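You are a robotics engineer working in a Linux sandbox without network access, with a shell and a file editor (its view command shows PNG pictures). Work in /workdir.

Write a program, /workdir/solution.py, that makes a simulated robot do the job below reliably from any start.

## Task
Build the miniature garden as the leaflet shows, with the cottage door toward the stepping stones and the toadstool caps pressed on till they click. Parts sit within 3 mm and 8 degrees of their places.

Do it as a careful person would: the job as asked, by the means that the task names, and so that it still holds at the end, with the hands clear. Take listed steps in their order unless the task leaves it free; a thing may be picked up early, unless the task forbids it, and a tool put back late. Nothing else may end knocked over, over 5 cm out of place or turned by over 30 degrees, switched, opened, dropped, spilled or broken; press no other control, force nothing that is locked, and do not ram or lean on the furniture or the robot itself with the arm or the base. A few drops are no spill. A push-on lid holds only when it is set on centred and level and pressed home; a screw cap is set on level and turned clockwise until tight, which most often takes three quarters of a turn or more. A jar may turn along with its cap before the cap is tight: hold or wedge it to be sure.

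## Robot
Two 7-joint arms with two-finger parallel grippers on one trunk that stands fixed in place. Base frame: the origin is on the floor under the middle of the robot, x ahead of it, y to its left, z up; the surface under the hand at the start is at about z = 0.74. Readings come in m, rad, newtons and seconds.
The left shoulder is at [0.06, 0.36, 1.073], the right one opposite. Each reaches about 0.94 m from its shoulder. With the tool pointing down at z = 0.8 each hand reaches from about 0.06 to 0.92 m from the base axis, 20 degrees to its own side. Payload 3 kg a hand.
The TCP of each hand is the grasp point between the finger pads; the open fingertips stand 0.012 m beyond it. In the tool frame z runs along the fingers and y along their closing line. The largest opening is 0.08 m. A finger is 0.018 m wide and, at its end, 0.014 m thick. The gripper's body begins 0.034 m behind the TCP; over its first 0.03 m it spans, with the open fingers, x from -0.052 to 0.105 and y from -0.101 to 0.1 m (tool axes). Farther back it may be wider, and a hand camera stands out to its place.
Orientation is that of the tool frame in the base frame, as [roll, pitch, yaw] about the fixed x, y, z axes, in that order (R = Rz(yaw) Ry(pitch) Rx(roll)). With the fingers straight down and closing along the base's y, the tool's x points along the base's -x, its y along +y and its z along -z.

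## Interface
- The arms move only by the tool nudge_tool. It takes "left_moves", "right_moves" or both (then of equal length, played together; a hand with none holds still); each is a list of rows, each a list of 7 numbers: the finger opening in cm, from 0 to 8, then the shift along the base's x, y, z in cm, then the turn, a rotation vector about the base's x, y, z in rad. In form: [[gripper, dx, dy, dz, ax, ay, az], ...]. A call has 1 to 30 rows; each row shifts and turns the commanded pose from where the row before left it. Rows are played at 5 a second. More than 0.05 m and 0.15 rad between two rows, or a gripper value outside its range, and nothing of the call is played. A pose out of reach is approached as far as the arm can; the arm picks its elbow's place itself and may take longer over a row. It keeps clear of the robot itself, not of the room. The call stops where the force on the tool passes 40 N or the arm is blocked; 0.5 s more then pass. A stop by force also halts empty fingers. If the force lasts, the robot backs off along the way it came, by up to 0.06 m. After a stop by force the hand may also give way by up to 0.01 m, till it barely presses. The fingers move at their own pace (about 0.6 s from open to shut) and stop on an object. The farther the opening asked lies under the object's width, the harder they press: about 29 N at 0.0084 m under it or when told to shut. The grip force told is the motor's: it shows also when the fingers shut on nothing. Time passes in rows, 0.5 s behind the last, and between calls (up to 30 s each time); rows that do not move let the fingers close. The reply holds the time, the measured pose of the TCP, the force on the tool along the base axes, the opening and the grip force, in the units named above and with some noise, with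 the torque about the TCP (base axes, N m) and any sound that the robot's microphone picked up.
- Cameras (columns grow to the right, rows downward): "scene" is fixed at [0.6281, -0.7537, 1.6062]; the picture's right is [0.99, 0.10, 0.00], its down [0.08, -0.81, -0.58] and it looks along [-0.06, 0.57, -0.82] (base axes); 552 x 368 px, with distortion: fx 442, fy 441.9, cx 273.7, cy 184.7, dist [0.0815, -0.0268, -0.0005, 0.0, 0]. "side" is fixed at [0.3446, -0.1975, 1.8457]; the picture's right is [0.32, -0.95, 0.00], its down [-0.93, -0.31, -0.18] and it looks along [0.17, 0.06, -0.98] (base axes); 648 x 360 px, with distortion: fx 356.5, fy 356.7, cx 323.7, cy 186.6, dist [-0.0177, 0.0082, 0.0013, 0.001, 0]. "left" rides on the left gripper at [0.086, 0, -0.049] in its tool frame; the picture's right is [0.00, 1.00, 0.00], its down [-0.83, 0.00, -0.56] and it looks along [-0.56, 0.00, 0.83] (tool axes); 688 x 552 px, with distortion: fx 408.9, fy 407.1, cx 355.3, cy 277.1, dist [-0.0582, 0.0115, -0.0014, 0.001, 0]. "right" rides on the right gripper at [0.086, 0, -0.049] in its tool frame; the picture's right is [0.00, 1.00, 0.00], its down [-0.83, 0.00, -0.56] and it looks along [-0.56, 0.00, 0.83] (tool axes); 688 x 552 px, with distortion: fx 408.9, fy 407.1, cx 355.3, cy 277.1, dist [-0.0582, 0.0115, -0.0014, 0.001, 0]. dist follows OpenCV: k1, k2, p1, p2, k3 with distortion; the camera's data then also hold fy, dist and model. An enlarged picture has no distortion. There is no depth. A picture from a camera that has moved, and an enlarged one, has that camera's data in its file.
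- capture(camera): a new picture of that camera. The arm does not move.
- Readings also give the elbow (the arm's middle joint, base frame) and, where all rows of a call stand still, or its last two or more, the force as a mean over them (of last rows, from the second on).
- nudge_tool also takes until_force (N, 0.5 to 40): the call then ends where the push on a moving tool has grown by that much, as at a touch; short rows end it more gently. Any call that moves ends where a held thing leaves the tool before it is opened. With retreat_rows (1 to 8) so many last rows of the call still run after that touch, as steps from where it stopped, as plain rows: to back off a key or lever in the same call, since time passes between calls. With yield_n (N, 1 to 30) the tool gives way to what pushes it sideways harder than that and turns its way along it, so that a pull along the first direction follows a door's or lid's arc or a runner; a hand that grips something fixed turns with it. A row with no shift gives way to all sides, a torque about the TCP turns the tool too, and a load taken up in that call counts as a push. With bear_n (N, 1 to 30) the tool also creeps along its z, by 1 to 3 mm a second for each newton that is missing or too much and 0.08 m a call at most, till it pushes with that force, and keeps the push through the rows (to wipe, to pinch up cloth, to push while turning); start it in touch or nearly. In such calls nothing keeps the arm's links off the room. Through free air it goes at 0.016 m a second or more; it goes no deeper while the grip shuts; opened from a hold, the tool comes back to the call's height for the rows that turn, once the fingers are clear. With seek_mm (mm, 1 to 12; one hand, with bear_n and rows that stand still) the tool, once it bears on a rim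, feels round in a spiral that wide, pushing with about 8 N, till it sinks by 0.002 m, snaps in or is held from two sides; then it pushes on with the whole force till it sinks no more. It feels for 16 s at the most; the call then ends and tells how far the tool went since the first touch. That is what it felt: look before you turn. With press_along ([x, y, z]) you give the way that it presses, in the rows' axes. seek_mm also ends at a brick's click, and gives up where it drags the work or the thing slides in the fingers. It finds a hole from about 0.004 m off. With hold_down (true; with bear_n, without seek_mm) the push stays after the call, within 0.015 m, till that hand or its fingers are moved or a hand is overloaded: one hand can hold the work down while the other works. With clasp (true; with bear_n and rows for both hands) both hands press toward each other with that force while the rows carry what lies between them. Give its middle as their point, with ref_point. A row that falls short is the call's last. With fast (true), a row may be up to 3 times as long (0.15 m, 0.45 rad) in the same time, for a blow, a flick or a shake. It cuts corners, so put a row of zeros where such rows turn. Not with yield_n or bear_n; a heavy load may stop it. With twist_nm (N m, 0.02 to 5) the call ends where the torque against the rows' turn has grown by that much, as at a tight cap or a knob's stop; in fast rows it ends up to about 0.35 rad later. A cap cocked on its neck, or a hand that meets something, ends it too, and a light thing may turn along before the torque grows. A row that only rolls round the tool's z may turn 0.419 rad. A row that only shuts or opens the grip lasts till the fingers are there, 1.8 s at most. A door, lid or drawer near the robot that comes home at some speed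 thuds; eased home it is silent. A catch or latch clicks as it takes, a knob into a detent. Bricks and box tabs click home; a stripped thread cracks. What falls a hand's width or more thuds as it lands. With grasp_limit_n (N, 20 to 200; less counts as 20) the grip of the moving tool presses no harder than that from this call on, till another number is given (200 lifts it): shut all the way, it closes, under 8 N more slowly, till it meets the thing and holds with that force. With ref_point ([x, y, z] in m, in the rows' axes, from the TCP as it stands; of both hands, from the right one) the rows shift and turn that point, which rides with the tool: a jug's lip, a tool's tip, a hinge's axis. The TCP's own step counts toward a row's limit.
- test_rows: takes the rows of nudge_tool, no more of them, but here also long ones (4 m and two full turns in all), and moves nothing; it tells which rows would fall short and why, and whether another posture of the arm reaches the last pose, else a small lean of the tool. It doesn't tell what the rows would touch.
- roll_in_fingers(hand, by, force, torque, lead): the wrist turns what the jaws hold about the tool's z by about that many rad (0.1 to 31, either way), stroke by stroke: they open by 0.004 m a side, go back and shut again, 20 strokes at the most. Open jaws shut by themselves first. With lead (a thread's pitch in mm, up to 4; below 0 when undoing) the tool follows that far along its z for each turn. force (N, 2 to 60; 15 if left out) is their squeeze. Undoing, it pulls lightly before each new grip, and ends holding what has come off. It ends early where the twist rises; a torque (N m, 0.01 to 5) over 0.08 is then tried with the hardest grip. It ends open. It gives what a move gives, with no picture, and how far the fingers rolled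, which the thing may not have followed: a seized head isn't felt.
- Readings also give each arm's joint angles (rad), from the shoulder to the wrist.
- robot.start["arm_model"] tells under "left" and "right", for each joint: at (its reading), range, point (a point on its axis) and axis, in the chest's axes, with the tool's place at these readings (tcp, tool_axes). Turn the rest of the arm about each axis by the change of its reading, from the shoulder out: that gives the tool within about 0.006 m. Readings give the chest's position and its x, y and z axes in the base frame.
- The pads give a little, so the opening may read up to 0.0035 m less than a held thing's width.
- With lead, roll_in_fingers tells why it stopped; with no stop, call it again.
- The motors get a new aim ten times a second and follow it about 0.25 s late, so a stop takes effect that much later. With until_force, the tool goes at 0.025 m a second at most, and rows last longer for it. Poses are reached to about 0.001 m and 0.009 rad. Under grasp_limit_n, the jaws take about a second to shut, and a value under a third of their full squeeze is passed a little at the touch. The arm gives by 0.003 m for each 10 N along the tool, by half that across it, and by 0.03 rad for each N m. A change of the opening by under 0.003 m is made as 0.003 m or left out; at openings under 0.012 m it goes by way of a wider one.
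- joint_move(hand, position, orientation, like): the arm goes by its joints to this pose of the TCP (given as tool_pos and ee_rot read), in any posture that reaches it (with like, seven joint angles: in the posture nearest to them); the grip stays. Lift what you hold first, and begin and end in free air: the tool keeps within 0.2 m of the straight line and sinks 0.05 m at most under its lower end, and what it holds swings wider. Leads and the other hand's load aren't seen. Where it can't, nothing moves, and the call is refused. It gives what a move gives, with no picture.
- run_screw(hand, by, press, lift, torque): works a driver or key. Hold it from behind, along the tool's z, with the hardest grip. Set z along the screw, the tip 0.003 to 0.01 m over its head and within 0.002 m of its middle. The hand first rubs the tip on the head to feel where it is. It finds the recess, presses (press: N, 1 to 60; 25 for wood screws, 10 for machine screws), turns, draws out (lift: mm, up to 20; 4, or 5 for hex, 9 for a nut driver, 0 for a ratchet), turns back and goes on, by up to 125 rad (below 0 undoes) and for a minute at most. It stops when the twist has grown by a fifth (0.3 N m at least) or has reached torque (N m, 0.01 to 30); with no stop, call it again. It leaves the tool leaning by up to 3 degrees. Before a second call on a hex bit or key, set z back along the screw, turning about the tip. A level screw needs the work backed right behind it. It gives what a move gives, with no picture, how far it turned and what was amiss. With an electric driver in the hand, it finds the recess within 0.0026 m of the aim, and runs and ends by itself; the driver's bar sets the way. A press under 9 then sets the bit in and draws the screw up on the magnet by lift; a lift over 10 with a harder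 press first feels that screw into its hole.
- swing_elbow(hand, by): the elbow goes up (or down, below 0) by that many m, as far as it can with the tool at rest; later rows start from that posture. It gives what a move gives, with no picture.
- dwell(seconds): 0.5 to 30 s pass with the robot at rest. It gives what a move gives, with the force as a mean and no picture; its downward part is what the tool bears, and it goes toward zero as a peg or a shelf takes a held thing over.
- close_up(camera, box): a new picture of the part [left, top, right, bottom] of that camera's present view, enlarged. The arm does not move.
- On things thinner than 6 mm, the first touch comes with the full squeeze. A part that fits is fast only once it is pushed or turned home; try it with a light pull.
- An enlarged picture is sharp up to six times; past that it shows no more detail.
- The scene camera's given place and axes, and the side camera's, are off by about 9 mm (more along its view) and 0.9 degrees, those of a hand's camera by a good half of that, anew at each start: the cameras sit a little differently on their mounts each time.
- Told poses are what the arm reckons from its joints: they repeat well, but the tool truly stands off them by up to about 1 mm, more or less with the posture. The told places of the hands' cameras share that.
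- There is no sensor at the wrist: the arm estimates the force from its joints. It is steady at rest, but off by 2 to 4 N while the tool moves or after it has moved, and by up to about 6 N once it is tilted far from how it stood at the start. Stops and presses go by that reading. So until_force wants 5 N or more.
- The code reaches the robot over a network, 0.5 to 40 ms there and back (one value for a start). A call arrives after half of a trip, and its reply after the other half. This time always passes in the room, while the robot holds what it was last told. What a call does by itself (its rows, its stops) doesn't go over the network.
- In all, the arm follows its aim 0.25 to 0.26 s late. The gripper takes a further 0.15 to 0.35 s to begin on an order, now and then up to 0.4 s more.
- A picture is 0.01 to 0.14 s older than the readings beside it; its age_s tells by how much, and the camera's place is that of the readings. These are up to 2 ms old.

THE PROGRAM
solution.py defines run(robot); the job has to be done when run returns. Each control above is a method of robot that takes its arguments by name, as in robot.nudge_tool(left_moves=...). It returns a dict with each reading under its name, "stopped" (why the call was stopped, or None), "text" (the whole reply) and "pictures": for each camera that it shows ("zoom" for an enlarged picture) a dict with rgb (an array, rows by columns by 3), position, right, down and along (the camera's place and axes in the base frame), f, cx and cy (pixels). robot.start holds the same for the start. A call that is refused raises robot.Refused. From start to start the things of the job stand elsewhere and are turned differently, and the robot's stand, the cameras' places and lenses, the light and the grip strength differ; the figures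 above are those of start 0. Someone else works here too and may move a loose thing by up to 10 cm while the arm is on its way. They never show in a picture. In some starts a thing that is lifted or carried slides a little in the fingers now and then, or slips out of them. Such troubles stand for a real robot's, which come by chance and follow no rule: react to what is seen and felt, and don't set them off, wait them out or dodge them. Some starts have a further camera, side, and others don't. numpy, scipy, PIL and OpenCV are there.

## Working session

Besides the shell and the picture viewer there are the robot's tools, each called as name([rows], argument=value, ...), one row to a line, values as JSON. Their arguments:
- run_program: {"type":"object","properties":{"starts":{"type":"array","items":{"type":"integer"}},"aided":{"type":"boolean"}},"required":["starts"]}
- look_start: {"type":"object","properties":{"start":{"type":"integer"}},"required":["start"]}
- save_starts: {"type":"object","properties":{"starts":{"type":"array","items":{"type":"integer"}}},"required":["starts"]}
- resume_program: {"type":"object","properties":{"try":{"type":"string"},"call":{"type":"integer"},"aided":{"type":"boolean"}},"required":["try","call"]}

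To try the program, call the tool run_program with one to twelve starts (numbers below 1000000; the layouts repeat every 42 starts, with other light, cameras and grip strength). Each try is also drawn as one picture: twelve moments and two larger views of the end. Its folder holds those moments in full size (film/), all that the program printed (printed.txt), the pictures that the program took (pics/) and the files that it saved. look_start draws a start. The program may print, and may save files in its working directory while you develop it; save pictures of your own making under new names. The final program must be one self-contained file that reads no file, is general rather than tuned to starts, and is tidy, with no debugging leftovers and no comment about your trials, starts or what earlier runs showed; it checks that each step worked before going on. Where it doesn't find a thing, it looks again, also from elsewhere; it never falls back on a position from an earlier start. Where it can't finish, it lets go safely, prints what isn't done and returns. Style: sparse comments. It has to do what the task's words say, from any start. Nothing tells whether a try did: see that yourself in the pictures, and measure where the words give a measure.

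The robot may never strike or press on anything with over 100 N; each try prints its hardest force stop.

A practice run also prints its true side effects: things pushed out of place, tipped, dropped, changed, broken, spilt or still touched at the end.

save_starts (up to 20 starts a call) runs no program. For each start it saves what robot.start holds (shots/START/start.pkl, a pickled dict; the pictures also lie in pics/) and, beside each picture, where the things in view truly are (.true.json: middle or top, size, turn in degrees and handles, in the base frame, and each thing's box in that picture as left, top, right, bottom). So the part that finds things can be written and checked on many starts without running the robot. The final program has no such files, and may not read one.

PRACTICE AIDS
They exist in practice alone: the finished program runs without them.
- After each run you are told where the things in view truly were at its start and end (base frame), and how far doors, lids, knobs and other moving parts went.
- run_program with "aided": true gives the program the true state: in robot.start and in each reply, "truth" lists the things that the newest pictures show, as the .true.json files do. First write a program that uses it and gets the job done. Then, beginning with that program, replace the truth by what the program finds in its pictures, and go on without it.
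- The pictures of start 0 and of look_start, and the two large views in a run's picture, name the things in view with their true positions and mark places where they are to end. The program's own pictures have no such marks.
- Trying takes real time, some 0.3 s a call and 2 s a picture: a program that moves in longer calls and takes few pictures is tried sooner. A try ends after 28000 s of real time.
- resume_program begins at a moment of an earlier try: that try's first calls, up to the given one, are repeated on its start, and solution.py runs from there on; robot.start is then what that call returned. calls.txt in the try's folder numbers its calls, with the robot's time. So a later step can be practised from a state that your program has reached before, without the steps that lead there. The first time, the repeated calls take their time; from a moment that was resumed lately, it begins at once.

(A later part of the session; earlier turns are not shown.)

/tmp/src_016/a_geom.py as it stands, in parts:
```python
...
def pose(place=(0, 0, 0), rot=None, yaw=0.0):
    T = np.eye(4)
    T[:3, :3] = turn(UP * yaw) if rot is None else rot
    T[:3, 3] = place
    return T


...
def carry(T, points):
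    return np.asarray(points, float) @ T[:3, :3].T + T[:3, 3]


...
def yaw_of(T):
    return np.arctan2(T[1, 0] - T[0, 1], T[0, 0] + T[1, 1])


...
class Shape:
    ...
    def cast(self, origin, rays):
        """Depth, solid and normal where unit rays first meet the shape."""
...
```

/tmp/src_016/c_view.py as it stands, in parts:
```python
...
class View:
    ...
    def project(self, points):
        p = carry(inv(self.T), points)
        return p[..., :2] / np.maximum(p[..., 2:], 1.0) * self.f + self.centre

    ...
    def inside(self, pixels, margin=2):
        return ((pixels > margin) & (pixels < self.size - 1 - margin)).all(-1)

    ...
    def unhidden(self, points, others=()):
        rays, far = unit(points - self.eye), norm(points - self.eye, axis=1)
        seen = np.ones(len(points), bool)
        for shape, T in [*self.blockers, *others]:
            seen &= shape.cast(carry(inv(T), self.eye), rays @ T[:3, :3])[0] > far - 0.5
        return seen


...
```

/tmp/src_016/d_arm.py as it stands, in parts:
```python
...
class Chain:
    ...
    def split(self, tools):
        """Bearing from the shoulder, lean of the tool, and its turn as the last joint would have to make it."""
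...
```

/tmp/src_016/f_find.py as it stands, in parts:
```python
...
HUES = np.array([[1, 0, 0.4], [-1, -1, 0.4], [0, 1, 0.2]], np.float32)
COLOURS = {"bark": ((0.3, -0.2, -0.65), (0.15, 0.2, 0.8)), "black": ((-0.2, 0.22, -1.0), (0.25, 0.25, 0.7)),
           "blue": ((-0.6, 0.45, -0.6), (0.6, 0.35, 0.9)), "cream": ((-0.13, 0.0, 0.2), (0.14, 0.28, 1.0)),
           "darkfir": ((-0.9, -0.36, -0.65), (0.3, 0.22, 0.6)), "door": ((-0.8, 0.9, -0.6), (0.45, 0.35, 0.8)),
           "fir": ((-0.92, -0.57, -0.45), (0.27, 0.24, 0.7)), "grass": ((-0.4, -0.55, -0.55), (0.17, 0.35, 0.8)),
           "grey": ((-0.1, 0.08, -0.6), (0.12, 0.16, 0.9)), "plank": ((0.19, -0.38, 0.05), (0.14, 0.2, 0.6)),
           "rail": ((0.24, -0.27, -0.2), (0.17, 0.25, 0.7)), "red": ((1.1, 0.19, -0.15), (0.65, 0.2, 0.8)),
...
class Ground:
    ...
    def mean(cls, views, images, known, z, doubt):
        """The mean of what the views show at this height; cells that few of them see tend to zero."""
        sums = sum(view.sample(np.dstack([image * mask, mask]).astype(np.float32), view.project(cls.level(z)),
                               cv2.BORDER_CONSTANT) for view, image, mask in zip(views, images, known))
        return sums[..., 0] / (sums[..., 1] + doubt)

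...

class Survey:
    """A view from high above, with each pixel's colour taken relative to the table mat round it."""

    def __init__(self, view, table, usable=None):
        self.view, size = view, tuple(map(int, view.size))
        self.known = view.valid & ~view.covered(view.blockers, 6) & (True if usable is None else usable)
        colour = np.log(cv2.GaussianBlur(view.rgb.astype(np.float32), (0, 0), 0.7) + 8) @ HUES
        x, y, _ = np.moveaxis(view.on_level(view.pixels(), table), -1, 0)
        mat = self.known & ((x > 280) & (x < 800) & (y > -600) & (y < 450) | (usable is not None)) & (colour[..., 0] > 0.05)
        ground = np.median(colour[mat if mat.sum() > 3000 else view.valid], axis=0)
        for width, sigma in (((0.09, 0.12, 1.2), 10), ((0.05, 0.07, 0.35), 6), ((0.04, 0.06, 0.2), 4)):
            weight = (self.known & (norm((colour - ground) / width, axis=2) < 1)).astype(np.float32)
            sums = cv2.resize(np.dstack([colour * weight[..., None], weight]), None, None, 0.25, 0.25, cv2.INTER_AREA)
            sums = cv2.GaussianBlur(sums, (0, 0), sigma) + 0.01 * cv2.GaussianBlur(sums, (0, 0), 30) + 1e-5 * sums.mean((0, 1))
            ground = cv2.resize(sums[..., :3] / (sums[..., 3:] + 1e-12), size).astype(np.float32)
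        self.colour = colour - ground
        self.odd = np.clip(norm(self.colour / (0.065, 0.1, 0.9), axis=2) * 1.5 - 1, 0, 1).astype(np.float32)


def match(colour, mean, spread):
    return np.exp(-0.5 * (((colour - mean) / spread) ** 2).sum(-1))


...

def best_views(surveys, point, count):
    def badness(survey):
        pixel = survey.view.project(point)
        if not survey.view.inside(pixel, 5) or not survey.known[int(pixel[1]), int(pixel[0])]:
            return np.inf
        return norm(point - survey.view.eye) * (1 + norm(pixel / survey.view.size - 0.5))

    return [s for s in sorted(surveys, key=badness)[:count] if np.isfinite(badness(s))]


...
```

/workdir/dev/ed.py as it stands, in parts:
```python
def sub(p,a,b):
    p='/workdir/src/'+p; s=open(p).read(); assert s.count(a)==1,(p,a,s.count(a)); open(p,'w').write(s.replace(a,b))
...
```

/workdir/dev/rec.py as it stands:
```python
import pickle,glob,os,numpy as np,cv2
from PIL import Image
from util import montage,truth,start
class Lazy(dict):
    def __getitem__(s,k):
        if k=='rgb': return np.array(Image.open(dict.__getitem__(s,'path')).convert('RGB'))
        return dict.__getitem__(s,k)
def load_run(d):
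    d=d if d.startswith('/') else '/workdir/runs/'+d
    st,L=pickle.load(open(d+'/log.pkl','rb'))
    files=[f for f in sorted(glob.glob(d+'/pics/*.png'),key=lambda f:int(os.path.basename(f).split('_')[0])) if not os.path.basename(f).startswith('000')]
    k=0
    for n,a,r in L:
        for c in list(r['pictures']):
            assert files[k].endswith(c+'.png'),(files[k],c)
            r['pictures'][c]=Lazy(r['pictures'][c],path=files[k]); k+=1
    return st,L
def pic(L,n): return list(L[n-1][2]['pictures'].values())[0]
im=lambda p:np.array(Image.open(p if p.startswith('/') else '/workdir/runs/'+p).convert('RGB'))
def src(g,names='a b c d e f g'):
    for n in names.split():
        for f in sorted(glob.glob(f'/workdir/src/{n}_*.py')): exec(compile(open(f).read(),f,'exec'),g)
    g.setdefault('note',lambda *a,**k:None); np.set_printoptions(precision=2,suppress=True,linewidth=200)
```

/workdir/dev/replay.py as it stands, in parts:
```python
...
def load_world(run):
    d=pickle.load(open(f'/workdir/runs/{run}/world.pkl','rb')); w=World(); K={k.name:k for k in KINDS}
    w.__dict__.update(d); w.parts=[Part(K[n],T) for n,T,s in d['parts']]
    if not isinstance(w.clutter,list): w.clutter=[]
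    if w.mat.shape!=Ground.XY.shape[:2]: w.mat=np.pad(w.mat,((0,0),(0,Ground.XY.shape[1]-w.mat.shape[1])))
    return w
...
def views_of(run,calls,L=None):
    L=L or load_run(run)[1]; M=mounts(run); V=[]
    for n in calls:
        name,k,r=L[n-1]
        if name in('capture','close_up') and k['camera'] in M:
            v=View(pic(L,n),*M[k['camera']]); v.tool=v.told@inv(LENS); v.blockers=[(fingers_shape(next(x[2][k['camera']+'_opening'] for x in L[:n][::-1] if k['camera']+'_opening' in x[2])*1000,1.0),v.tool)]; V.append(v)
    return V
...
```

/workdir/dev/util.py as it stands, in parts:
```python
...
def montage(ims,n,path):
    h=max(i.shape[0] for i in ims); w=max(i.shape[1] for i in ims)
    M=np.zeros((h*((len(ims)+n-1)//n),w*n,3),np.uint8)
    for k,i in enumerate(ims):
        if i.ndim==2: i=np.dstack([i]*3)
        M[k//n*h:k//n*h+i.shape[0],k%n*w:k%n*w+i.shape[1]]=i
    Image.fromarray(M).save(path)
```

resume_program(try="016_start53", call=313, aided=true)

```text
start 53: the program ran to its end; ended at 667 s after 11 calls; force stops 0; side effects: none; picture: runs/018_start53/film.png
truly, at the start (base frame, m): garden base middle [0.653, -0.109, 0.752], turned -174.0 degrees; cottage middle [0.577, 0.064, 0.766], turned -72.0 degrees; footbridge middle [0.538, -0.471, 0.758], turned -71.0 degrees; picket fence middle [0.641, -0.39, 0.758], turned 68.0 degrees; picket fence middle [0.47, -0.119, 0.758], turned 94.0 degrees; fir trunk middle [0.674, 0.1, 0.774], turned -76.0 degrees; toadstool stem middle [0.712, -0.256, 0.757], turned -88.0 degrees; toadstool stem middle [0.696, -0.351, 0.757], turned -91.0 degrees; lamp post middle [0.624, 0.123, 0.773], turned -123.0 degrees; cottage roof middle [0.624, 0.194, 0.755], turned -115.0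 degrees; chimney middle [0.407, 0.083, 0.759], turned -114.0 degrees; lower fir tier middle [0.424, 0.001, 0.752], turned 47.0 degrees; fir top middle [0.605, 0.309, 0.761], turned -164.0 degrees; toadstool cap middle [0.761, -0.425, 0.749], turned 144.0 degrees; toadstool cap middle [0.842, -0.428, 0.749], turned -149.0 degrees; plant cup middle [0.635, 0.402, 0.773], turned -90.0 degrees
truly, at the end (base frame, m): garden base middle [0.653, -0.109, 0.752], turned -174.0 degrees; cottage middle [0.677, -0.147, 0.776], turned -175.0 degrees; footbridge middle [0.615, -0.072, 0.768], turned -174.0 degrees; picket fence middle [0.569, -0.184, 0.768], turned 6.0 degrees; picket fence middle [0.734, -0.035, 0.768], turned 6.0 degrees; toadstool stem middle [0.599, -0.139, 0.768], turned 179.0 degrees; toadstool stem middle [0.743, -0.084, 0.767], turned -20.0 degrees; lamp post middle [0.548, -0.1, 0.783], turned -174.0 degrees; cottage roof middle [0.677, -0.147, 0.81], turned 5.0 degrees; chimney middle [0.678, -0.147, 0.829], turned -175.0 degrees; lower fir tier middle [0.753, -0.144, 0.792], turned 8.0 degrees; fir top middle [0.753, -0.144, 0.825], turned 56.0 degrees; toadstool cap middle [0.743, -0.084, 0.788], turned -140.0 degrees; toadstool cap middle [0.601, -0.142, 0.788], turned 43.0 degrees; leaflet middle [0.914, -0.102, 0.873], turned -91.0 degrees; middle slate middle [0.623, 0.6, 0.745], turned -90.0 degrees
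start [('stem', [0.599, -0.138, 0.769], 5), (' cap', [0.6, -0.139, 0.789], 4)]
[0.5983, -0.136, 0.7927] [-1.1, 1.4, -0.8] 0.0376
[3.8, 0, 0, 0, 0, 0, 0] [('stem', [0.599, -0.138, 0.769], 4), (' cap', [0.6, -0.139, 0.789], 4)]
[0.5982, -0.136, 0.7926] [-1.1, 1.4, -0.9] 0.0414
[4.2, 0, 0, 0, 0, 0, 0] [('stem', [0.599, -0.139, 0.77], 8), (' cap', [0.601, -0.141, 0.79], 8)]
[0.5982, -0.136, 0.7926] [-1.1, 1.3, -0.7] 0.0456
[4.6, 0, 0, 0, 0, 0, 0] [('stem', [0.6, -0.14, 0.771], 12), (' cap', [0.601, -0.143, 0.791], 12)]
[0.5983, -0.136, 0.7967] [-0.4, -0.3, -0.6] 0.0456
[4.6, 0, 0, 0.4, 0, 0, 0] [('stem', [0.599, -0.139, 0.768], 11), (' cap', [0.601, -0.142, 0.788], 11)]
[0.5987, -0.1361, 0.8007] [-0.9, -0.5, -0.6] 0.0456
[4.6, 0, 0, 0.4, 0, 0, 0] [('stem', [0.599, -0.139, 0.768], 11), (' cap', [0.601, -0.142, 0.788], 11)]
```

```bash
cd /workdir; cat > solution.py <<'E'
import numpy as np
def show(robot,tag):
    r=robot.close_up(camera="right",box=[250,280,460,450])
    th=r["truth"]; th=th["things"] if isinstance(th,dict) else th
    print(tag,[(t["name"][-4:],t["centre"],t["tilt"]) for t in th if "toad" in t["name"] and t["centre"][0]<0.65])
def run(robot):
    for row in ([3.8,0,0,-0.15,0,0,0],[3.8,0,0,-0.15,0,0,0],[3.8,0,0,-0.15,0,0,0],[3.8,0,0,0.45,0,0,0],[3.8,0,0,0.4,0,0,0],[3.8,0,0,0.4,0,0,0]):
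        r=robot.nudge_tool(right_moves=[row,[row[0],0,0,0,0,0,0]])
        print(r["right_tool_pos"],r["right_ft_force"],r["right_opening"])
        show(robot,row)
E
cd dev; python3 -c "
from rec import *
import glob
fs=sorted(glob.glob('../runs/018_start53/pics/*zoom.png'))[:6]
montage([im(os.path.abspath(f))[::-1,::-1] for f in fs],3,'/tmp/m.png')
"
```

```text
(no output)
```

resume_program(try="016_start53", call=313, aided=true)

```text
start 53: the program ran to its end; ended at 668 s after 12 calls; force stops 0; side effects: none; picture: runs/019_start53/film.png
truly, at the start (base frame, m): garden base middle [0.653, -0.109, 0.752], turned -174.0 degrees; cottage middle [0.577, 0.064, 0.766], turned -72.0 degrees; footbridge middle [0.538, -0.471, 0.758], turned -71.0 degrees; picket fence middle [0.641, -0.39, 0.758], turned 68.0 degrees; picket fence middle [0.47, -0.119, 0.758], turned 94.0 degrees; fir trunk middle [0.674, 0.1, 0.774], turned -76.0 degrees; toadstool stem middle [0.712, -0.256, 0.757], turned -88.0 degrees; toadstool stem middle [0.696, -0.351, 0.757], turned -91.0 degrees; lamp post middle [0.624, 0.123, 0.773], turned -123.0 degrees; cottage roof middle [0.624, 0.194, 0.755], turned -115.0 degrees; chimney middle [0.407, 0.083, 0.759], turned -114.0 degrees; lower fir tier middle [0.424, 0.001, 0.752], turned 47.0 degrees; fir top middle [0.605, 0.309, 0.761], turned -164.0 degrees; toadstool cap middle [0.761, -0.425, 0.749], turned 144.0 degrees; toadstool cap middle [0.842, -0.428, 0.749], turned -149.0 degrees; plant cup middle [0.635, 0.402, 0.773], turned -90.0 degrees
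truly, at the end (base frame, m): garden base middle [0.653, -0.109, 0.752], turned -174.0 degrees; cottage middle [0.677, -0.147, 0.776], turned -175.0 degrees; footbridge middle [0.615, -0.072, 0.768], turned -174.0 degrees; picket fence middle [0.569, -0.184, 0.768], turned 6.0 degrees; picket fence middle [0.734, -0.035, 0.768], turned 6.0 degrees; toadstool stem middle [0.598, -0.137, 0.767], turned 180.0 degrees; toadstool stem middle [0.743, -0.084, 0.767], turned -20.0 degrees; lamp post middle [0.548, -0.1, 0.783], turned -174.0 degrees; cottage roof middle [0.677, -0.147, 0.81], turned 5.0 degrees; chimney middle [0.678, -0.147, 0.829], turned -175.0 degrees; lower fir tier middle [0.753, -0.144, 0.792], turned 8.0 degrees; fir top middle [0.753, -0.144, 0.825], turned 56.0 degrees; toadstool cap middle [0.743, -0.084, 0.788], turned -140.0 degrees; toadstool cap middle [0.598, -0.137, 0.788], turned 44.0 degrees; leaflet middle [0.914, -0.102, 0.873], turned -91.0 degrees; middle slate middle [0.623, 0.6, 0.745], turned -90.0 degrees
[0.5987, -0.136, 0.7914] [-1.7, 1.0, -0.6] 0.0376
[3.8, 0, 0, -0.15, 0, 0, 0] [('stem', [0.598, -0.137, 0.767], 0), (' cap', [0.598, -0.137, 0.788], 0)]
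[0.5988, -0.1359, 0.7896] [-1.5, 1.0, -0.5] 0.0376
[3.8, 0, 0, -0.15, 0, 0, 0] [('stem', [0.598, -0.137, 0.767], 0), (' cap', [0.598, -0.137, 0.788], 0)]
[0.5988, -0.1357, 0.7883] [-1.5, 0.6, -0.4] 0.0376
[3.8, 0, 0, -0.15, 0, 0, 0] [('stem', [0.598, -0.137, 0.767], 0), (' cap', [0.598, -0.137, 0.788], 0)]
[0.5987, -0.1356, 0.7919] [-1.3, 1.2, -0.5] 0.0376
[3.8, 0, 0, 0.45, 0, 0, 0] [('stem', [0.598, -0.137, 0.767], 0), (' cap', [0.598, -0.137, 0.788], 0)]
[0.5986, -0.1358, 0.7968] [-1.1, 1.3, -0.6] 0.0376
[3.8, 0, 0, 0.4, 0, 0, 0] [('stem', [0.598, -0.137, 0.767], 0), (' cap', [0.598, -0.137, 0.788], 0)]
[0.5987, -0.1358, 0.8001] [-0.2, 0.8, -0.4] 0.0376
[3.8, 0, 0, 0.4, 0, 0, 0] [('stem', [0.598, -0.137, 0.767], 0), (' cap', [0.598, -0.137, 0.788], 0)]
```

```bash
cd /workdir; for s in 48 61; do echo == $s; cat runs/016_start$s/printed.txt; grep -B4 -A8 "not gripped" runs/016_start$s/notes.txt | cut -c1-170; done; awk '/STEP 8/{f=1} /STEP 10/{f=0} f' runs/016_start61/notes.txt | cut -c1-150 | awk '{k=$1" "$2" "$3" "$4; c[k]++; if (c[k]<=4) print}' | head -70;  grep -n "STEP" runs/016_start61/notes.txt | tail -9
```

```text
== 48
Trying again: the toadstool cap was not gripped well.
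The garden is built.
VERDICT ok 0 [1.6 0.  1. ]
real time 1284 cpu 158
255 STEP 12 toadstool cap
255 chosen 0.58 ('right', array([ 454.23, -187.75,  739.92]), (32, 10.5, 10, 0, 0))
257 refit toadstool cap [ 453.98 -187.69  740.05] [-0.24  0.06  0.13] [-0. -0. -0.] 0.91
260 grip 0.0 32 [ 0.5 -0.9 -0.7] [ 0.01  0.14 -0.51]
261 MISHAP the toadstool cap was not gripped well
268 lawn [648. -95. 740.] -165.0 0.52
268 lawn [648. -95. 740.] -165.0 0.39
268 lawn [651. -95. 740.] -165.0 0.42
268 sighting toadstool cap [ 487.35 -250.76  739.7 ] 0.0 0.0 1.42
268 STEP 12 toadstool cap
268 chosen 0.58 ('right', array([ 487.35, -250.76,  739.7 ]), (32, 10.5, 10, 0, 0))
270 refit toadstool cap [ 487.42 -250.68  739.83] [0.07 0.09 0.13] [-0.  0.  0.] 0.91
273 grip 31.0 32 [-0.5 -0.3  0.7] [ 0.22 -0.01 -0.1 ]
== 61
Trying again: the toadstool cap was not gripped well.
The picket fence does not sit well.
The garden is built.
VERDICT ok 0 [1.41 0.   0.  ]
real time 1394 cpu 161
283 STEP 13 toadstool cap
283 chosen 0.01 ('right', array([ 667.51, -352.35,  740.13]), (32, 10.5, 0, 0, 0))
286 refit toadstool cap [ 672.78 -353.3   740.18] [ 5.27 -0.96  0.05] [-0. -0.  0.] 0.61
289 grip 0.0 32 [-0.4 -0.8  0.3] [-0.26  0.02 -0.07]
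290 MISHAP the toadstool cap was not gripped well
297 lawn [ 861. -263.  740.] -95.0 0.22
297 lawn [633. -23. 740.] -90.0 0.34
297 lawn [ 879. -434.  740.] -20.0 0.22
297 sighting toadstool cap [ 722.85 -397.06  739.76] 5.0 0.0 1.53
297 STEP 13 toadstool cap
297 chosen 0.01 ('right', array([ 722.85, -397.06,  739.76]), (32, 10.5, 0, 0, 0))
299 refit toadstool cap [ 722.9  -396.44  739.79] [0.05 0.62 0.02] [-0. -0. -0.] 0.9
302 grip 30.8 32 [-0.3  1.3  0.1] [0.91 0.23 0.7 ]
181 STEP 8 picket fence
181 chosen 10.69 ('right', array([768.47, -93.18, 740.19]), (54, 25, 0, 0, 0))
183 refit picket fence [768.87 -92.37 740.08] [ 0.39  0.82 -0.12] [-0.   -0.    0.07] 0.96
186 grip 53.6 54 [ 2.5 -0.4  1.7] [-0.32 -0.08  0.44]
188 held [0.67 0.95 0.22] [ 0.15 -0.    0.23] tilt 0.47 0.98
191 base [-0.32  0.53  0.88] 0.05 0.84
192 held [-0.12 -0.06 -0.29] [-0.09 -0.08 -0.  ] tilt 0.33 0.95
193 hover [-0.73 -0.12  9.93] [-2.  -0.3  0.4]
194 down [-0.1   0.12 -0.67] [-1.3 -1.4  9.7] 
198 refit picket fence [565.48  84.24 749.94] [-0.32 -0.5  -0.66] [-0.22 -0.14 -0.21] 0.96
198 STEP 9 picket fence
198 chosen 6.68 ('right', array([ 894.73, -392.4 ,  740.64]), (4, 26, -30, -19, 90))
200 refit picket fence [ 894.58 -392.38  740.5 ] [-0.15  0.02 -0.15] [-0.   -0.   -0.21] 0.93
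203 grip 3.5 4 [ 0.9 -0.5 -1. ] [-0.28 -0.22  0.07]
205 held [0.75 0.51 0.65] [0.14 1.62 0.  ] tilt 1.63 0.95
206 swing [-0.54  1.    0.88  1.8  -0.29  0.56 -1.28] [ 0.24  0.7   0.02  1.75  0.85  0.72 -1.96]
209 base [ 0.28 -0.71 -0.46] -0.11 0.7
210 held [0.79 0.04 0.2 ] [ 0.06  1.43 -0.  ] tilt 1.43 0.92
211 hover [ 0.86 -0.97  9.89] [0.2 0.6 0.6]
212 stopped stopped in row 5 (right hand): the force on the tool changed by as much as was asked; the commanded pose now lies on the row's line, as fa
212 down [ 0.61 -1.17  6.79] [-0.7 -0.1 -0.1] 
214 base [-0.3   0.29 -0.14] -0.04 0.68
215 held [0.22 0.13 0.25] [-0.03  0.83  0.15] tilt 2.39 0.91
216 hover [ 0.37  0.78 10.  ] [ 0.1  1.1 -0.3]
217 stopped stopped in row 6 (right hand): the force on the tool changed by as much as was asked; the commanded pose now lies on the row's line, as fa
217 down [0.28 0.31 4.13] [-1.5 -0.2  0.2] 
219 base [ 0.23  0.04 -0.11] -0.01 0.68
220 held [ 1.18 -0.04  0.27] [-0.09  1.68  0.14] tilt 4.01 0.91
221 hover [-0.2   0.24 10.03] [-0.4  0.7 -1.2]
222 stopped stopped in row 5 (right hand): the force on the tool changed by as much as was asked; the commanded pose now lies on the row's line, as fa
222 down [-0.42  0.11  7.31] [-1.8 -0.3 -0.5] 
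224 base [ 0.16 -0.02 -0.14] -0.0 0.69
225 held [ 0.3  -0.27  0.16] [ 0.02  0.2  -0.12] tilt 4.0 0.91
226 hover [ 0.43 -0.29  9.4 ] [ 0.6  0.2 -1.2]
227 stopped stopped in row 8 (right hand): the force on the tool changed by as much as was asked; the commanded pose now lies on the row's line, as fa
227 down [ 1.25 -0.24  2.11] [-0.8  0.3  0. ] 
231 refit picket fence [696.82 -96.96 750.28] [-0.72 -0.85  0.54] [ 0.8  -0.36 -0.49] 0.85
126:163 STEP 7 footbridge
137:181 STEP 8 picket fence
147:198 STEP 9 picket fence
174:231 STEP 10 toadstool stem
184:248 STEP 11 toadstool stem
195:264 STEP 12 toadstool cap
206:283 STEP 13 toadstool cap
215:297 STEP 13 toadstool cap
277:324 STEP 9 picket fence
```

```bash
cd /workdir; awk '$1>=315 && $1<=345' runs/016_start61/notes.txt | cut -c1-150 | awk '{k=$1" "$2" "$3" "$4; c[k]++; if (c[k]<=40) print}' | head -75; cd dev; python3 -c "
from rec import *
st,L=load_run('016_start61')
for n in (231,320,322,324):
    r=L[n-1][2]; print(n,L[n-1][0],[(t.get('centre'),t['yaw'],t.get('tilt')) for t in r.get('truth',[]) if 'fence' in t['name']])
"
```

```text
320 lawn [633.  -5. 740.] -90.0 0.54
320 lawn [633.  -2. 740.] -90.0 0.54
320 lawn [633.  -5. 740.] -90.0 0.59
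320 base [ 0.08 -0.25 -0.15] 0.02 0.58
320 refit fir top [677.23  90.7  803.33] [-0.61  0.33 -0.46] [0.13 0.46 0.16] 0.81
320 refit chimney [673.43  16.9  808.98] [-0.14  0.29 -0.32] [-0.25 -0.46  0.5 ] 0.81
320 refit lamp post [ 610.49 -107.8   748.94] [-0.08 -0.01 -0.76] [0.1  0.54 0.16] 0.74
320 refit footbridge [591.12 -37.9  748.92] [-0.15 -0.34 -1.06] [0.84 0.61 0.26] 0.6
320 refit picket fence [565.71  84.73 749.15] [-0.45  0.34 -0.23] [-0.23  0.28  0.43] 0.64
320 refit picket fence [697.33 -96.19 751.51] [0.88 0.71 0.92] [ 1.43 -0.16 -0.41] 0.55
324 base [-0.02  0.63 -0.32] 0.08 0.55
324 refit picket fence [696.84 -93.75 753.78] [0.41 2.52 3.49] [3.06 0.77 0.25] 0.52
324 refit picket fence [696.55 -95.42 750.24] [ 0.12  0.86 -0.04] [-0.44  1.54  0.37] 0.47
324 refit picket fence [697.21 -91.72 754.52] [0.79 3.76 4.16] [-3.09  0.24  0.36] 0.63
324 refit picket fence [696.26 -94.68 750.72] [-0.17  0.8   0.36] [-5.33 -1.   -0.28] 0.43
324 refit picket fence [695.6  -92.33 754.47] [-0.14  3.55  4.11] [ 1.15 -0.9   0.1 ] 0.46
324 refit picket fence [695.95 -95.59 750.35] [ 0.22  0.28 -0.02] [-3.07 -1.82  0.29] 0.44
324 refit picket fence [695.15 -94.56 751.39] [-0.59  2.11  1.02] [ 0.81 -0.67  0.71] 0.42
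324 refit picket fence [695.95 -96.44 750.08] [ 0.21  0.23 -0.28] [ 2.37 -6.52  0.77] 0.44
324 refit picket fence [697.04 -96.53 750.91] [0.61 0.54 0.55] [ 1.01 -1.37 -0.63] 0.4
324 refit picket fence [696.99 -96.29 750.81] [0.57 0.78 0.45] [ 1.68 -0.97 -2.08] 0.45
324 refit picket fence [698.25 -95.2  751.52] [1.14 1.47 1.16] [-0.19  0.15 -1.74] 0.47
324 refit picket fence [697.84 -97.28 750.27] [ 0.72 -0.61 -0.09] [-8.43  3.02 -3.73] 0.44
324 refit picket fence [698.34 -92.42 753.93] [1.22 3.46 3.57] [0.63 0.57 0.68] 0.44
324 refit picket fence [697.68 -96.11 750.66] [ 0.57 -0.23  0.3 ] [-4.55  3.95 -0.31] 0.41
324 refit picket fence [696.47 -93.37 752.7 ] [0.04 1.42 2.13] [-0.84 -0.06  1.2 ] 0.43
324 refit picket fence [697.09 -94.87 751.69] [ 0.66 -0.08  1.12] [-2.9  -0.52  1.95] 0.47
324 refit picket fence [696.19 -90.34 752.69] [0.51 4.65 2.12] [ 0.37 -0.3  -0.57] 0.45
324 refit picket fence [695.74 -95.34 750.52] [ 0.05 -0.35 -0.05] [-1.08 -8.75  2.17] 0.45
324 refit picket fence [694.72 -94.7  749.5 ] [-0.42  0.84 -1.07] [-0.1   0.12  0.11] 0.38
324 refit picket fence [695.3  -95.42 750.54] [ 0.16  0.11 -0.03] [-4.33 -1.52  1.11] 0.38
324 refit picket fence [692.78 -93.54 751.  ] [-2.16  2.74  0.43] [ 0.06 -0.09  0.25] 0.4
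324 refit picket fence [694.61 -95.79 750.47] [-0.33  0.48 -0.1 ] [ 0.57  0.54 -1.19] 0.38
324 refit picket fence [694.   -95.84 748.76] [-1.14  1.17 -1.81] [-0.29 -0.86 -0.46] 0.4
324 refit picket fence [695.08 -97.19 750.21] [-0.07 -0.17 -0.36] [-3.36 -3.87 -0.15] 0.4
324 refit picket fence [694.72 -98.11 751.26] [-0.97 -0.55  0.69] [ 0.58 -0.4   0.28] 0.4
324 refit picket fence [695.54 -97.79 750.21] [-0.14 -0.23 -0.36] [ 1.89 -0.87  1.84] 0.42
324 refit picket fence [696.35 -97.8  750.8 ] [-0.08 -0.04  0.23] [-0.05 -0.1  -0.56] 0.39
324 refit picket fence [696.98 -98.02 750.23] [ 0.55 -0.26 -0.34] [ 4.15  0.76 -5.34] 0.42
324 refit picket fence [698.54 -98.88 751.63] [ 1.37 -1.32  1.07] [ 0.3   0.19 -0.01] 0.37
324 refit picket fence [697.61 -98.15 751.16] [ 0.44 -0.59  0.59] [ 2.01  3.89 -3.93] 0.44
324 refit picket fence [698.87 -96.64 751.66] [1.16 0.38 1.09] [-0.21  0.47  0.03] 0.4
324 refit picket fence [698.52 -96.75 750.97] [0.81 0.27 0.4 ] [-3.73  8.72 -4.7 ] 0.43
324 refit picket fence [698.04 -96.34 750.76] [ 0.13 -0.07  0.19] [ 0.35 -0.1  -0.42] 0.38
324 refit picket fence [698.02 -96.23 750.75] [0.11 0.05 0.18] [ 0.59 -0.07 -0.37] 0.38
324 refit picket fence [698.   -95.27 750.38] [ 0.29  0.26 -0.19] [-0.13 -1.38  0.05] 0.46
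324 refit picket fence [698.05 -95.38 750.44] [ 0.34  0.15 -0.13] [-0.34 -1.52  0.04] 0.45
324 refit picket fence [697.85 -94.23 756.21] [0.68 0.76 5.64] [ 0.46 -0.13  0.33] 0.42
324 refit picket fence [697.36 -95.33 750.42] [ 0.19 -0.34 -0.15] [-1.5  10.05  4.06] 0.48
324 refit toadstool cap [617.9   88.66 777.28] [ 0.29 -0.84 -0.41] [-0.22 -0.31  0.  ] 0.79
324 refit toadstool cap [653.47 -61.68 777.56] [ 0.18 -0.76 -0.08] [-0.03 -0.25 -0.  ] 0.79
324 STEP 9 picket fence
324 chosen 6.83 ('right', array([697.21, -91.72, 754.52]), (4, 26, 20, 0, 90))
326 refit picket fence [696.73 -92.64 754.08] [-0.48 -0.92 -0.45] [-0.43 -0.38 -0.06] 0.95
329 grip 3.5 4 [2.  0.1 1.2] [ 0.18  0.45 -0.04]
331 held [ 0.39  0.47 -0.2 ] [ 0.37 -0.02  0.18] tilt 9.56 0.96
333 base [-0.54 -0.16  0.03] 0.01 0.84
334 held [-0.03  0.16 -0.06] [0.08 0.01 0.09] tilt 0.33 0.96
335 hover [-0.2   0.36 10.06] [-0.5  0.3  1.7]
336 stopped stopped in row 8 (right hand): the force on the tool changed by as much as was asked; the commanded pose now lies on the row's line, as fa
336 down [0.4  0.21 0.26] [-0.8 -0.5  1.5] 
340 refit picket fence [697.23 -95.68 750.28] [ 0.62 -0.09  0.5 ] [ 0.01 -0.26 -0.06] 0.96
231 close_up [([0.566, 0.084, 0.768], 90.0, 0), ([0.697, -0.095, 0.772], 89.0, 9)]
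320 capture [([0.566, 0.084, 0.768], 90.0, 0), ([0.697, -0.095, 0.772], 89.0, 9)]
322 capture [([0.566, 0.084, 0.768], 90.0, 0), ([0.697, -0.095, 0.772], 89.0, 9)]
324 capture [([0.566, 0.084, 0.768], 90.0, 0), ([0.697, -0.095, 0.772], 89.0, 9)]
```

```bash
cd /workdir; cat > dev/stat2.py <<'E'
import glob,re,sys,numpy as np,collections
D=collections.defaultdict(list)
for p in sys.argv[1:]:
  for f in sorted(glob.glob(f'/workdir/runs/{p}*/notes.txt')):
    if '015_start15' in f or '014_start15' in f: continue
    kind=None; stage=False; stop=False
    for l in open(f):
        w=l.split()
        if len(w)<2: continue
        if w[1]=='STEP': kind=' '.join(w[3:]); stage=False
        if w[1]=='stage': stage=True
        if w[1]=='hover': stop=False
        if w[1]=='stopped': stop=True
        if w[1]=='down' and not stage:
            v=[np.array(x.split(),float) for x in re.findall(r'\[([-\d\. e]*)\]',l)]
            D[kind].append((v[0][2],stop,f.split('/')[-2][1:].replace('_start',':'),w[0],v[1][2]))
for k,d in D.items():
    for s in (False,True):
        z=np.array([x[0] for x in d if x[1]==s and abs(x[0])<1.5])
        if len(z): print(k,'stopped' if s else 'ran out',len(z),np.percentile(z,[0,5,50,95,100]).round(1),'F',np.percentile([x[4] for x in d if x[1]==s and abs(x[0])<1.5],[0,50,100]))
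    print('     ',[(float(x[0]),x[1],x[2],x[3]) for x in d if abs(x[0])>=1.5])
E
python3 dev/stat2.py 012 013 014 015 016
```

```text
fir trunk ran out 19 [-1.1 -1.1 -0.8 -0.5 -0.2] F [ 5.3  7.9 10.1]
fir trunk stopped 18 [-1.1 -1.1 -0.5 -0.1  0. ] F [-1.6   0.85  2.5 ]
      [(12.76, True, '12:12', '56'), (11.31, True, '12:12', '61'), (8.22, True, '12:12', '66'), (8.01, True, '12:12', '71'), (7.71, True, '12:12', '76'), (12.66, True, '12:15', '88'), (12.79, True, '12:15', '93'), (12.6, True, '12:15', '98'), (12.81, True, '12:15', '103'), (12.94, True, '12:15', '108'), (12.35, True, '12:15', '113'), (12.24, True, '12:15', '120'), (12.53, True, '12:15', '125'), (12.14, True, '12:15', '130'), (11.96, True, '12:15', '135'), (12.09, True, '12:15', '140'), (11.93, True, '12:15', '145'), (12.23, True, '12:15', '152'), (12.01, True, '12:15', '157'), (11.87, True, '12:15', '162'), (12.09, True, '12:15', '167'), (11.59, True, '12:15', '172'), (11.42, True, '12:15', '177'), (11.45, True, '12:15', '184'), (11.55, True, '12:15', '189'), (11.77, True, '12:15', '194'), (11.75, True, '12:15', '199'), (11.75, True, '12:15', '204'), (11.55, True, '12:15', '209'), (11.57, True, '12:15', '216'), (11.59, True, '12:15', '221'), (11.75, True, '12:15', '226'), (11.27, True, '12:15', '231'), (11.58, True, '12:15', '236'), (11.51, True, '12:15', '241'), (11.34, True, '12:15', '248'), (11.44, True, '12:15', '253'), (11.72, True, '12:15', '258'), (11.6, True, '12:15', '263'), (11.52, True, '12:15', '268'), (11.55, True, '12:15', '273'), (11.57, True, '12:15', '280'), (11.41, True, '12:15', '285'), (11.52, True, '12:15', '290'), (11.54, True, '12:15', '295'), (11.56, True, '12:15', '300'), (11.28, True, '12:15', '305'), (11.33, True, '12:15', '312'), (11.02, True, '12:15', '317'), (11.41, True, '12:15',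 '322'), (11.49, True, '12:15', '327'), (11.39, True, '12:15', '332'), (10.98, True, '12:15', '337')]
cottage ran out 9 [-1.1 -1.  -0.6 -0.5 -0.5] F [6.2 7.7 9.9]
cottage stopped 21 [-1.1 -0.9 -0.6 -0.2 -0.2] F [-1.9  0.6  2.3]
      [(14.99, True, '12:1', '70'), (-1.87, False, '15:17', '68'), (6.46, True, '16:16', '69')]
lower fir tier ran out 20 [-1.1 -1.  -0.6 -0.3 -0.3] F [4.5  8.05 9.4 ]
lower fir tier stopped 11 [-0.8 -0.5  0.   0.3  0.3] F [-1.1  0.9  2.7]
      []
cottage roof ran out 11 [-0.9 -0.7 -0.   0.8  1.1] F [7.  7.8 9.7]
cottage roof stopped 20 [-0.3 -0.2  0.   0.5  0.6] F [-1.    0.75  2.  ]
      []
fir top ran out 12 [-0.9 -0.8 -0.4  0.2  0.3] F [5.5  7.55 9.2 ]
fir top stopped 18 [-0.6 -0.4  0.   0.5  0.8] F [-0.4   1.15  2.5 ]
      []
chimney ran out 13 [-1.2 -0.8 -0.1  0.1  0.1] F [6.2 8.  9.4]
chimney stopped 17 [-0.6 -0.5  0.1  0.4  0.5] F [-0.2  1.   2.4]
      []
lamp post ran out 10 [-1.  -1.  -0.6 -0.5 -0.4] F [5.7  7.85 9.7 ]
lamp post stopped 18 [-0.9 -0.8 -0.6 -0.2 -0.1] F [-2.8  1.3  3.5]
      [(-1.88, True, '12:16', '152'), (-1.67, True, '13:16', '169'), (-1.54, False, '16:16', '233'), (5.91, True, '16:61', '154')]
footbridge ran out 4 [-0.5 -0.5 -0.4  0.1  0.2] F [6.7 7.3 8.1]
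footbridge stopped 25 [-0.5 -0.4 -0.1  0.1  0.5] F [-2.1  0.8  2.3]
      []
picket fence ran out 4 [-1.  -0.9 -0.6 -0.4 -0.4] F [6.7  8.95 9.7 ]
picket fence stopped 42 [-0.7 -0.6 -0.   0.5  0.7] F [-2.6  1.2  3.1]
      [(6.06, True, '12:3', '193'), (5.06, True, '12:3', '198'), (5.19, True, '12:3', '203'), (-1.62, True, '12:3', '208'), (-1.56, False, '12:3', '225'), (1.72, True, '13:18', '255'), (7.27, True, '16:52', '195'), (6.39, True, '16:52', '200'), (7.45, True, '16:52', '205'), (6.79, True, '16:61', '212'), (4.13, True, '16:61', '217'), (7.31, True, '16:61', '222'), (2.11, True, '16:61', '227')]
toadstool stem ran out 12 [-1.2 -1.2 -0.9 -0.6 -0.6] F [6.2  7.95 9.9 ]
toadstool stem stopped 31 [-1.5 -1.  -0.6 -0.1  1.4] F [-2.4  0.7  3.6]
      [(-1.5, False, '12:3', '241'), (-1.5, True, '12:5', '239'), (6.86, True, '13:1', '227'), (8.15, True, '16:46', '277'), (8.1, True, '16:46', '283'), (9.04, True, '16:46', '289'), (-4.59, False, '16:52', '255'), (5.56, True, '16:52', '284')]
toadstool cap ran out 15 [-0.6 -0.5  0.4  0.6  0.6] F [5.3 7.6 9. ]
toadstool cap stopped 30 [-0.2  0.2  0.8  1.2  1.2] F [-2.3  1.4  3.4]
      [(1.55, True, '12:3', '319'), (1.61, True, '13:18', '313'), (1.57, True, '14:3', '402'), (2.07, True, '15:2', '408'), (-4.78, False, '16:52', '308'), (-3.83, False, '16:52', '375')]
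```

```bash
cd /workdir; cat > dev/stat3.py <<'E'
import glob,re,sys,numpy as np,collections
R=[]
for p in sys.argv[1:]:
  for f in sorted(glob.glob(f'/workdir/runs/{p}*/notes.txt')):
    stage=False
    for l in open(f):
        w=l.split()
        if len(w)<2: continue
        if w[1]=='STEP': kind=' '.join(w[3:]); stage=False
        if w[1]=='stage': stage=True
        if w[1] in('down','hover'):
            v=[np.array(x.split(),float) for x in re.findall(r'\[([-\d\. e]*)\]',l)]
            if w[1]=='hover': h=v[0]; stop=False
            else: R.append((*h,*v[0],stage,stop))
        if w[1]=='stopped': stop=True
R=np.array(R)
for name,m in (('stage',R[:,6]==1),('jam',(R[:,6]==0)&(R[:,5]>4)),('in',(R[:,6]==0)&(abs(R[:,5])<2))):
    r=R[m]; print(name,len(r),'hover rms',r[:,:2].std(0).round(2),r[:,:2].mean(0).round(2),'down',r[:,3:5].std(0).round(2),r[:,3:5].mean(0).round(2),'slope',[np.polyfit(r[:,k],r[:,3+k],1).round(2) for k in (0,1)])
E
python3 dev/stat3.py 013 014 015 016; for x in "52 195" "46 277"; do set -- $x; awk -v a=$2 '$1>=a-8 && $1<=a+22' runs/016_start$1/notes.txt | grep -v stopped | cut -c1-130; echo; done
```

```text
stage 224 hover rms [0.58 0.47] [ 0.06 -0.03] down [0.65 0.5 ] [ 0.4  -0.12] slope [array([0.84, 0.35]), array([ 0.75, -0.1 ])]
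jam 31 hover rms [0.58 0.58] [ 0.12 -0.07] down [0.76 0.52] [ 0.33 -0.2 ] slope [array([1.1 , 0.19]), array([ 0.72, -0.15])]
in 310 hover rms [0.43 0.44] [ 0.02 -0.04] down [0.44 0.5 ] [ 0.42 -0.08] slope [array([0.53, 0.41]), array([ 0.58, -0.05])]
187 grip 3.5 4 [-0.3 -2.4 -0.3] [-0.32  0.08  0.14]
189 held [ 0.41  0.52 -0.17] [-0.04  0.02  0.1 ] tilt 0.06 0.96
192 base [0.19 0.12 0.11] -0.01 0.9
193 held [ 0.39  0.01 -0.32] [ 0.02 -0.27  0.08] tilt 0.58 0.94
194 hover [ 0.8   0.15 10.67] [ 2.1 -0.1 -1.6]
195 down [0.84 0.18 7.27] [0.9 1.5 0.3] 
197 base [-0.22  0.21 -0.31] -0.02 0.91
198 held [-0.43 -0.13  0.18] [ 0.15  0.2  -0.11] tilt 0.38 0.95
199 hover [ 0.12 -0.01  9.99] [ 0.4  0.8 -0.4]
200 down [0.32 0.09 6.39] [-0.2  1.1 -0.8] 
202 base [ 0.27 -0.03  0.18] -0.02 0.9
203 held [ 0.52 -0.1  -0.14] [0.05 0.09 0.1 ] tilt 0.31 0.96
204 hover [-0.17 -0.36  9.99] [ 1.5  0.1 -1.1]
205 down [-0.29 -0.09  7.45] [ 1.7 -0.1 -0.3] 
207 base [-0.03  0.02  0.06] 0.02 0.92
208 held [-0.27 -0.07 -0.12] [-0.09 -0.09 -0.  ] tilt 0.62 0.95
209 hover [ 0.09  0.09 10.48] [ 1.8 -0.5 -0.2]
210 down [0.43 0.07 0.28] [ 0.5  0.5 -0.4] 
214 refit picket fence [405.71  72.79 750.28] [-0.89  0.25 -0.04] [ 0.2  -0.29  0.03] 0.96
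214 STEP 9 picket fence
214 chosen 5.09 ('right', array([ 753.72, -281.86,  739.47]), (4, 19, 40, 19, 90))
217 refit picket fence [ 753.89 -281.62  739.76] [0.16 0.23 0.3 ] [0.  0.  0.1] 0.91

269 grip 15.0 17 [-1.3  0.1 -1.1] [ 0.35 -0.08  0.22]
271 held [ 0.08 -0.27 -0.18] [-0.1  -0.37  0.06] tilt 0.38 0.92
273 base [-0.08 -0.03  0.07] -0.02 0.6
275 held [ 1.54 -0.23  0.16] [ 0.11 -0.38 -0.03] tilt 0.4 0.74
276 hover [ 0.52  0.41 10.05] [ 0.2  1.  -0.4]
277 down [ 0.82 -0.19  8.15] [-0.5  1.3 -0.9] 
279 base [ 0.14  0.11 -0.01] -0.02 0.59
281 held [ 0.07 -0.41 -0.68] [ 0.11 -0.9  -0.08] tilt 0.9 0.7
282 hover [ 0.1 -0.2  9.7] [-0.7  0.1  0.7]
283 down [-0.3 -0.9  8.1] [-1.2  0.   0.5] 
285 base [-0.2   0.06 -0.01] 0.03 0.6
287 held [0.02 0.43 0.5 ] [-0.12 -0.54  0.09] tilt 1.52 0.69
288 hover [-0.13  0.57  9.34] [ 0.3  0.9 -0.6]
289 down [0.07 0.57 9.04] [ 0.6  1.1 -0.6] 
291 base [-0.01 -0.03 -0.08] -0.02 0.59
293 held [ 0.44 -0.04 -0.32] [ 0.02 -0.26 -0.01] tilt 2.0 0.73
294 hover [ 0.13  0.64 10.18] [-0.7  0.8 -1.2]
295 down [-0.07 -0.66  1.38] [-2.1 -2.   0.8] 
299 refit toadstool stem [ 622.47 -239.3   749.73] [-0.1  -0.41 -0.21] [-0.13  0.23  0.  ] 0.93
299 STEP 12 toadstool cap
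299 chosen 0.13 ('right', array([ 680.73, -442.13,  739.8 ]), (32, 10.5, 0, 0, 0))
```

```bash
cd /workdir/dev; cat ed.py; python3 - <<'E'
from ed import *
sub('f_find.py','''        colour = np.log(cv2.GaussianBlur(view.rgb.astype(np.float32), (0, 0), 0.7) + 8) @ HUES
''','''        colour = log_colour(view)
''')
sub('f_find.py','''        ground = np.median(colour[mat if mat.sum() > 3000 else view.valid], axis=0)
''','''        self.tint = ground = np.median(colour[mat if mat.sum() > 3000 else view.valid], axis=0)
''')
sub('f_find.py','''class Survey:
''','''def log_colour(view):
    return np.log(cv2.GaussianBlur(view.rgb.astype(np.float32), (0, 0), 0.7) + 8) @ HUES


class Survey:
''')
sub('f_find.py','''def best_views(''','''def hue_share(views, kind, T, others):
    """The share of the visible surface of a part at T that has the hue of its material."""
    means, spreads = np.array([COLOURS[m] for m in kind.shape.materials]).transpose(1, 0, 2)[..., :2]
    right, count = 0, 5
    for view in views:
        outer = view.project(carry(T, kind.shape.points))
        pixels = np.stack(np.meshgrid(*np.linspace(outer.min(0), outer.max(0), 25).T), -1).reshape(-1, 2)
        rays = view.rays(pixels)
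        depth, solid, _ = kind.shape.cast(carry(inv(T), view.eye), rays @ T[:3, :3])
        k = np.nonzero((solid >= 0) & view.inside(pixels))[0]
        k = k[view.unhidden(view.eye + rays[k] * depth[k, None], others)]
        hue = (log_colour(view)[tuple(pixels[k, ::-1].astype(int).T)] - view.tint)[:, :2]
        right, count = right + (match(hue, means[solid[k]], spreads[solid[k]]) > 0.2).sum(), count + len(k)
    return right / count


def best_views(''')
E
cat > t_hue.py <<'E'
from replay import *
import collections
K={k.name:k for k in KINDS}; R=collections.defaultdict(list); N=collections.defaultdict(list)
for run in sys.argv[1:]:
    st,L=load_run(run); w=load_world(run); tint={}
    for side in('right','left'):
        n=next(i+1 for i,x in enumerate(L) if x[0]=='capture' and x[1]['camera']==side)
        v=views_of(run,[n],L)[0]; tint[side]=Survey(v,740).tint
    for l in open(f'/workdir/runs/{run}/notes.txt'):
        x=l.split()
        if len(x)>2 and x[1]=='refit' and L[int(x[0])-1][0]=='close_up':
            n=int(x[0]); name=l.split('refit ')[1].split(' [')[0]; p=np.array(re.findall(r'\[([^\]]*)\]',l)[0].split(),float); share=float(x[-1])
            v=views_of(run,[n],L)[0]; v.tint=tint[L[n-1][1]['camera']]
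            th=L[n-1][2]['truth']
            c=[t for t in th if t['name']==name and norm(np.array(t['centre'][:2])*1000-p[:2])<4 and t['tilt']<3]
            T=pose(p,yaw=rad(c[0]['yaw']) if c else 0)
            others=[(SLAB,w.base)] if p[2]>745 else []
            if name=='chimney' and p[2]>760: others.append((ROOF.shape,pose(p-UP*15,yaw=yaw_of(w.base))))
            h=hue_share([v],K[name],T,others)
            if c: R[name].append((round(h,2),run[4:],n))
            else: print('other',run,n,name,share,round(h,2))
            if c and p[2]>745:
                for k in KINDS:
                    if abs(p[2]-750)<2 and k.name!=name: pass
for k,r in R.items(): print(k,len(r),np.percentile([x[0] for x in r],[0,5,25,50]),sorted(r)[:3])
E
time python3 t_hue.py $(cd ../runs; ls -d 016_*)
```

```text
def sub(p,a,b):
    p='/workdir/src/'+p; s=open(p).read(); assert s.count(a)==1,(p,a,s.count(a)); open(p,'w').write(s.replace(a,b))
def cut(p,a,b,new):
    p='/workdir/src/'+p; s=open(p).read(); i=s.index(a); j=s.index(b,i) if b else len(s); open(p,'w').write(s[:i]+new+s[j:])
other 016_start16 173 chimney 0.53 0.66
other 016_start16 183 chimney 0.79 0.46
other 016_start16 186 chimney 0.78 0.33
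other 016_start16 205 chimney 0.9 0.98
other 016_start42 108 fir top 0.29 0.0
other 016_start52 259 toadstool stem 0.53 0.99
other 016_start52 305 toadstool stem 0.54 0.99
other 016_start52 363 toadstool cap 0.95 0.82
other 016_start52 371 toadstool stem 0.57 0.93
other 016_start52 384 toadstool cap 0.63 0.48
other 016_start53 266 toadstool cap 0.38 0.0
other 016_start53 315 toadstool cap 0.61 0.07
other 016_start53 335 toadstool cap 0.88 0.56
other 016_start53 337 toadstool cap 0.93 0.76
other 016_start53 362 toadstool cap 0.78 0.68
other 016_start53 364 toadstool cap 0.72 0.62
other 016_start53 386 toadstool cap 0.9 0.63
other 016_start53 396 toadstool stem 0.64 0.22
other 016_start54 223 picket fence 0.91 0.15
other 016_start54 265 picket fence 0.88 0.14
other 016_start54 267 picket fence 0.89 0.58
other 016_start61 231 picket fence 0.85 0.35
other 016_start61 286 toadstool cap 0.61 0.0
other 016_start61 326 picket fence 0.95 0.3
fir trunk 48 [0.24 0.26 0.77 0.95] [(np.float64(0.24), 'start48', 122), (np.float64(0.24), 'start54', 140), (np.float64(0.26), 'start15', 117)]
cottage 40 [0.81 0.93 0.98 0.99] [(np.float64(0.81), 'start61', 99), (np.float64(0.91), 'start53', 75), (np.float64(0.93), 'start49', 134)]
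lower fir tier 24 [0.89 0.89 0.91 0.92] [(np.float64(0.89), 'start48', 97), (np.float64(0.89), 'start54', 115), (np.float64(0.9), 'start15', 90)]
cottage roof 37 [0.52 0.9  0.94 0.95] [(np.float64(0.52), 'start16', 212), (np.float64(0.85), 'start15', 136), (np.float64(0.91), 'start49', 141)]
fir top 24 [0.94 0.94 0.95 0.96] [(np.float64(0.94), 'start15', 110), (np.float64(0.94), 'start16', 134), (np.float64(0.94), 'start42', 116)]
chimney 24 [0.65 0.67 0.74 0.84] [(np.float64(0.65), 'start51', 143), (np.float64(0.67), 'start53', 129), (np.float64(0.69), 'start50', 144)]
lamp post 24 [0.93 0.94 0.95 0.96] [(np.float64(0.93), 'start16', 237), (np.float64(0.94), 'start15', 160), (np.float64(0.94), 'start52', 149)]
footbridge 26 [0.69 0.83 0.93 0.95] [(np.float64(0.69), 'start15', 190), (np.float64(0.83), 'start15', 205), (np.float64(0.85), 'start16', 255)]
picket fence 54 [0.92 0.94 0.95 0.96] [(np.float64(0.92), 'start46', 202), (np.float64(0.94), 'start46', 187), (np.float64(0.94), 'start46', 205)]
toadstool stem 72 [0.87 0.95 0.97 0.98] [(np.float64(0.87), 'start48', 300), (np.float64(0.9), 'start15', 289), (np.float64(0.95), 'start15', 257)]
toadstool cap 52 [0.72 0.75 0.85 0.91] [(np.float64(0.72), 'start16', 365), (np.float64(0.72), 'start61', 283), (np.float64(0.74), 'start51', 263)]
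real	0m19.739s
user	0m21.816s
sys	0m0.631s
```

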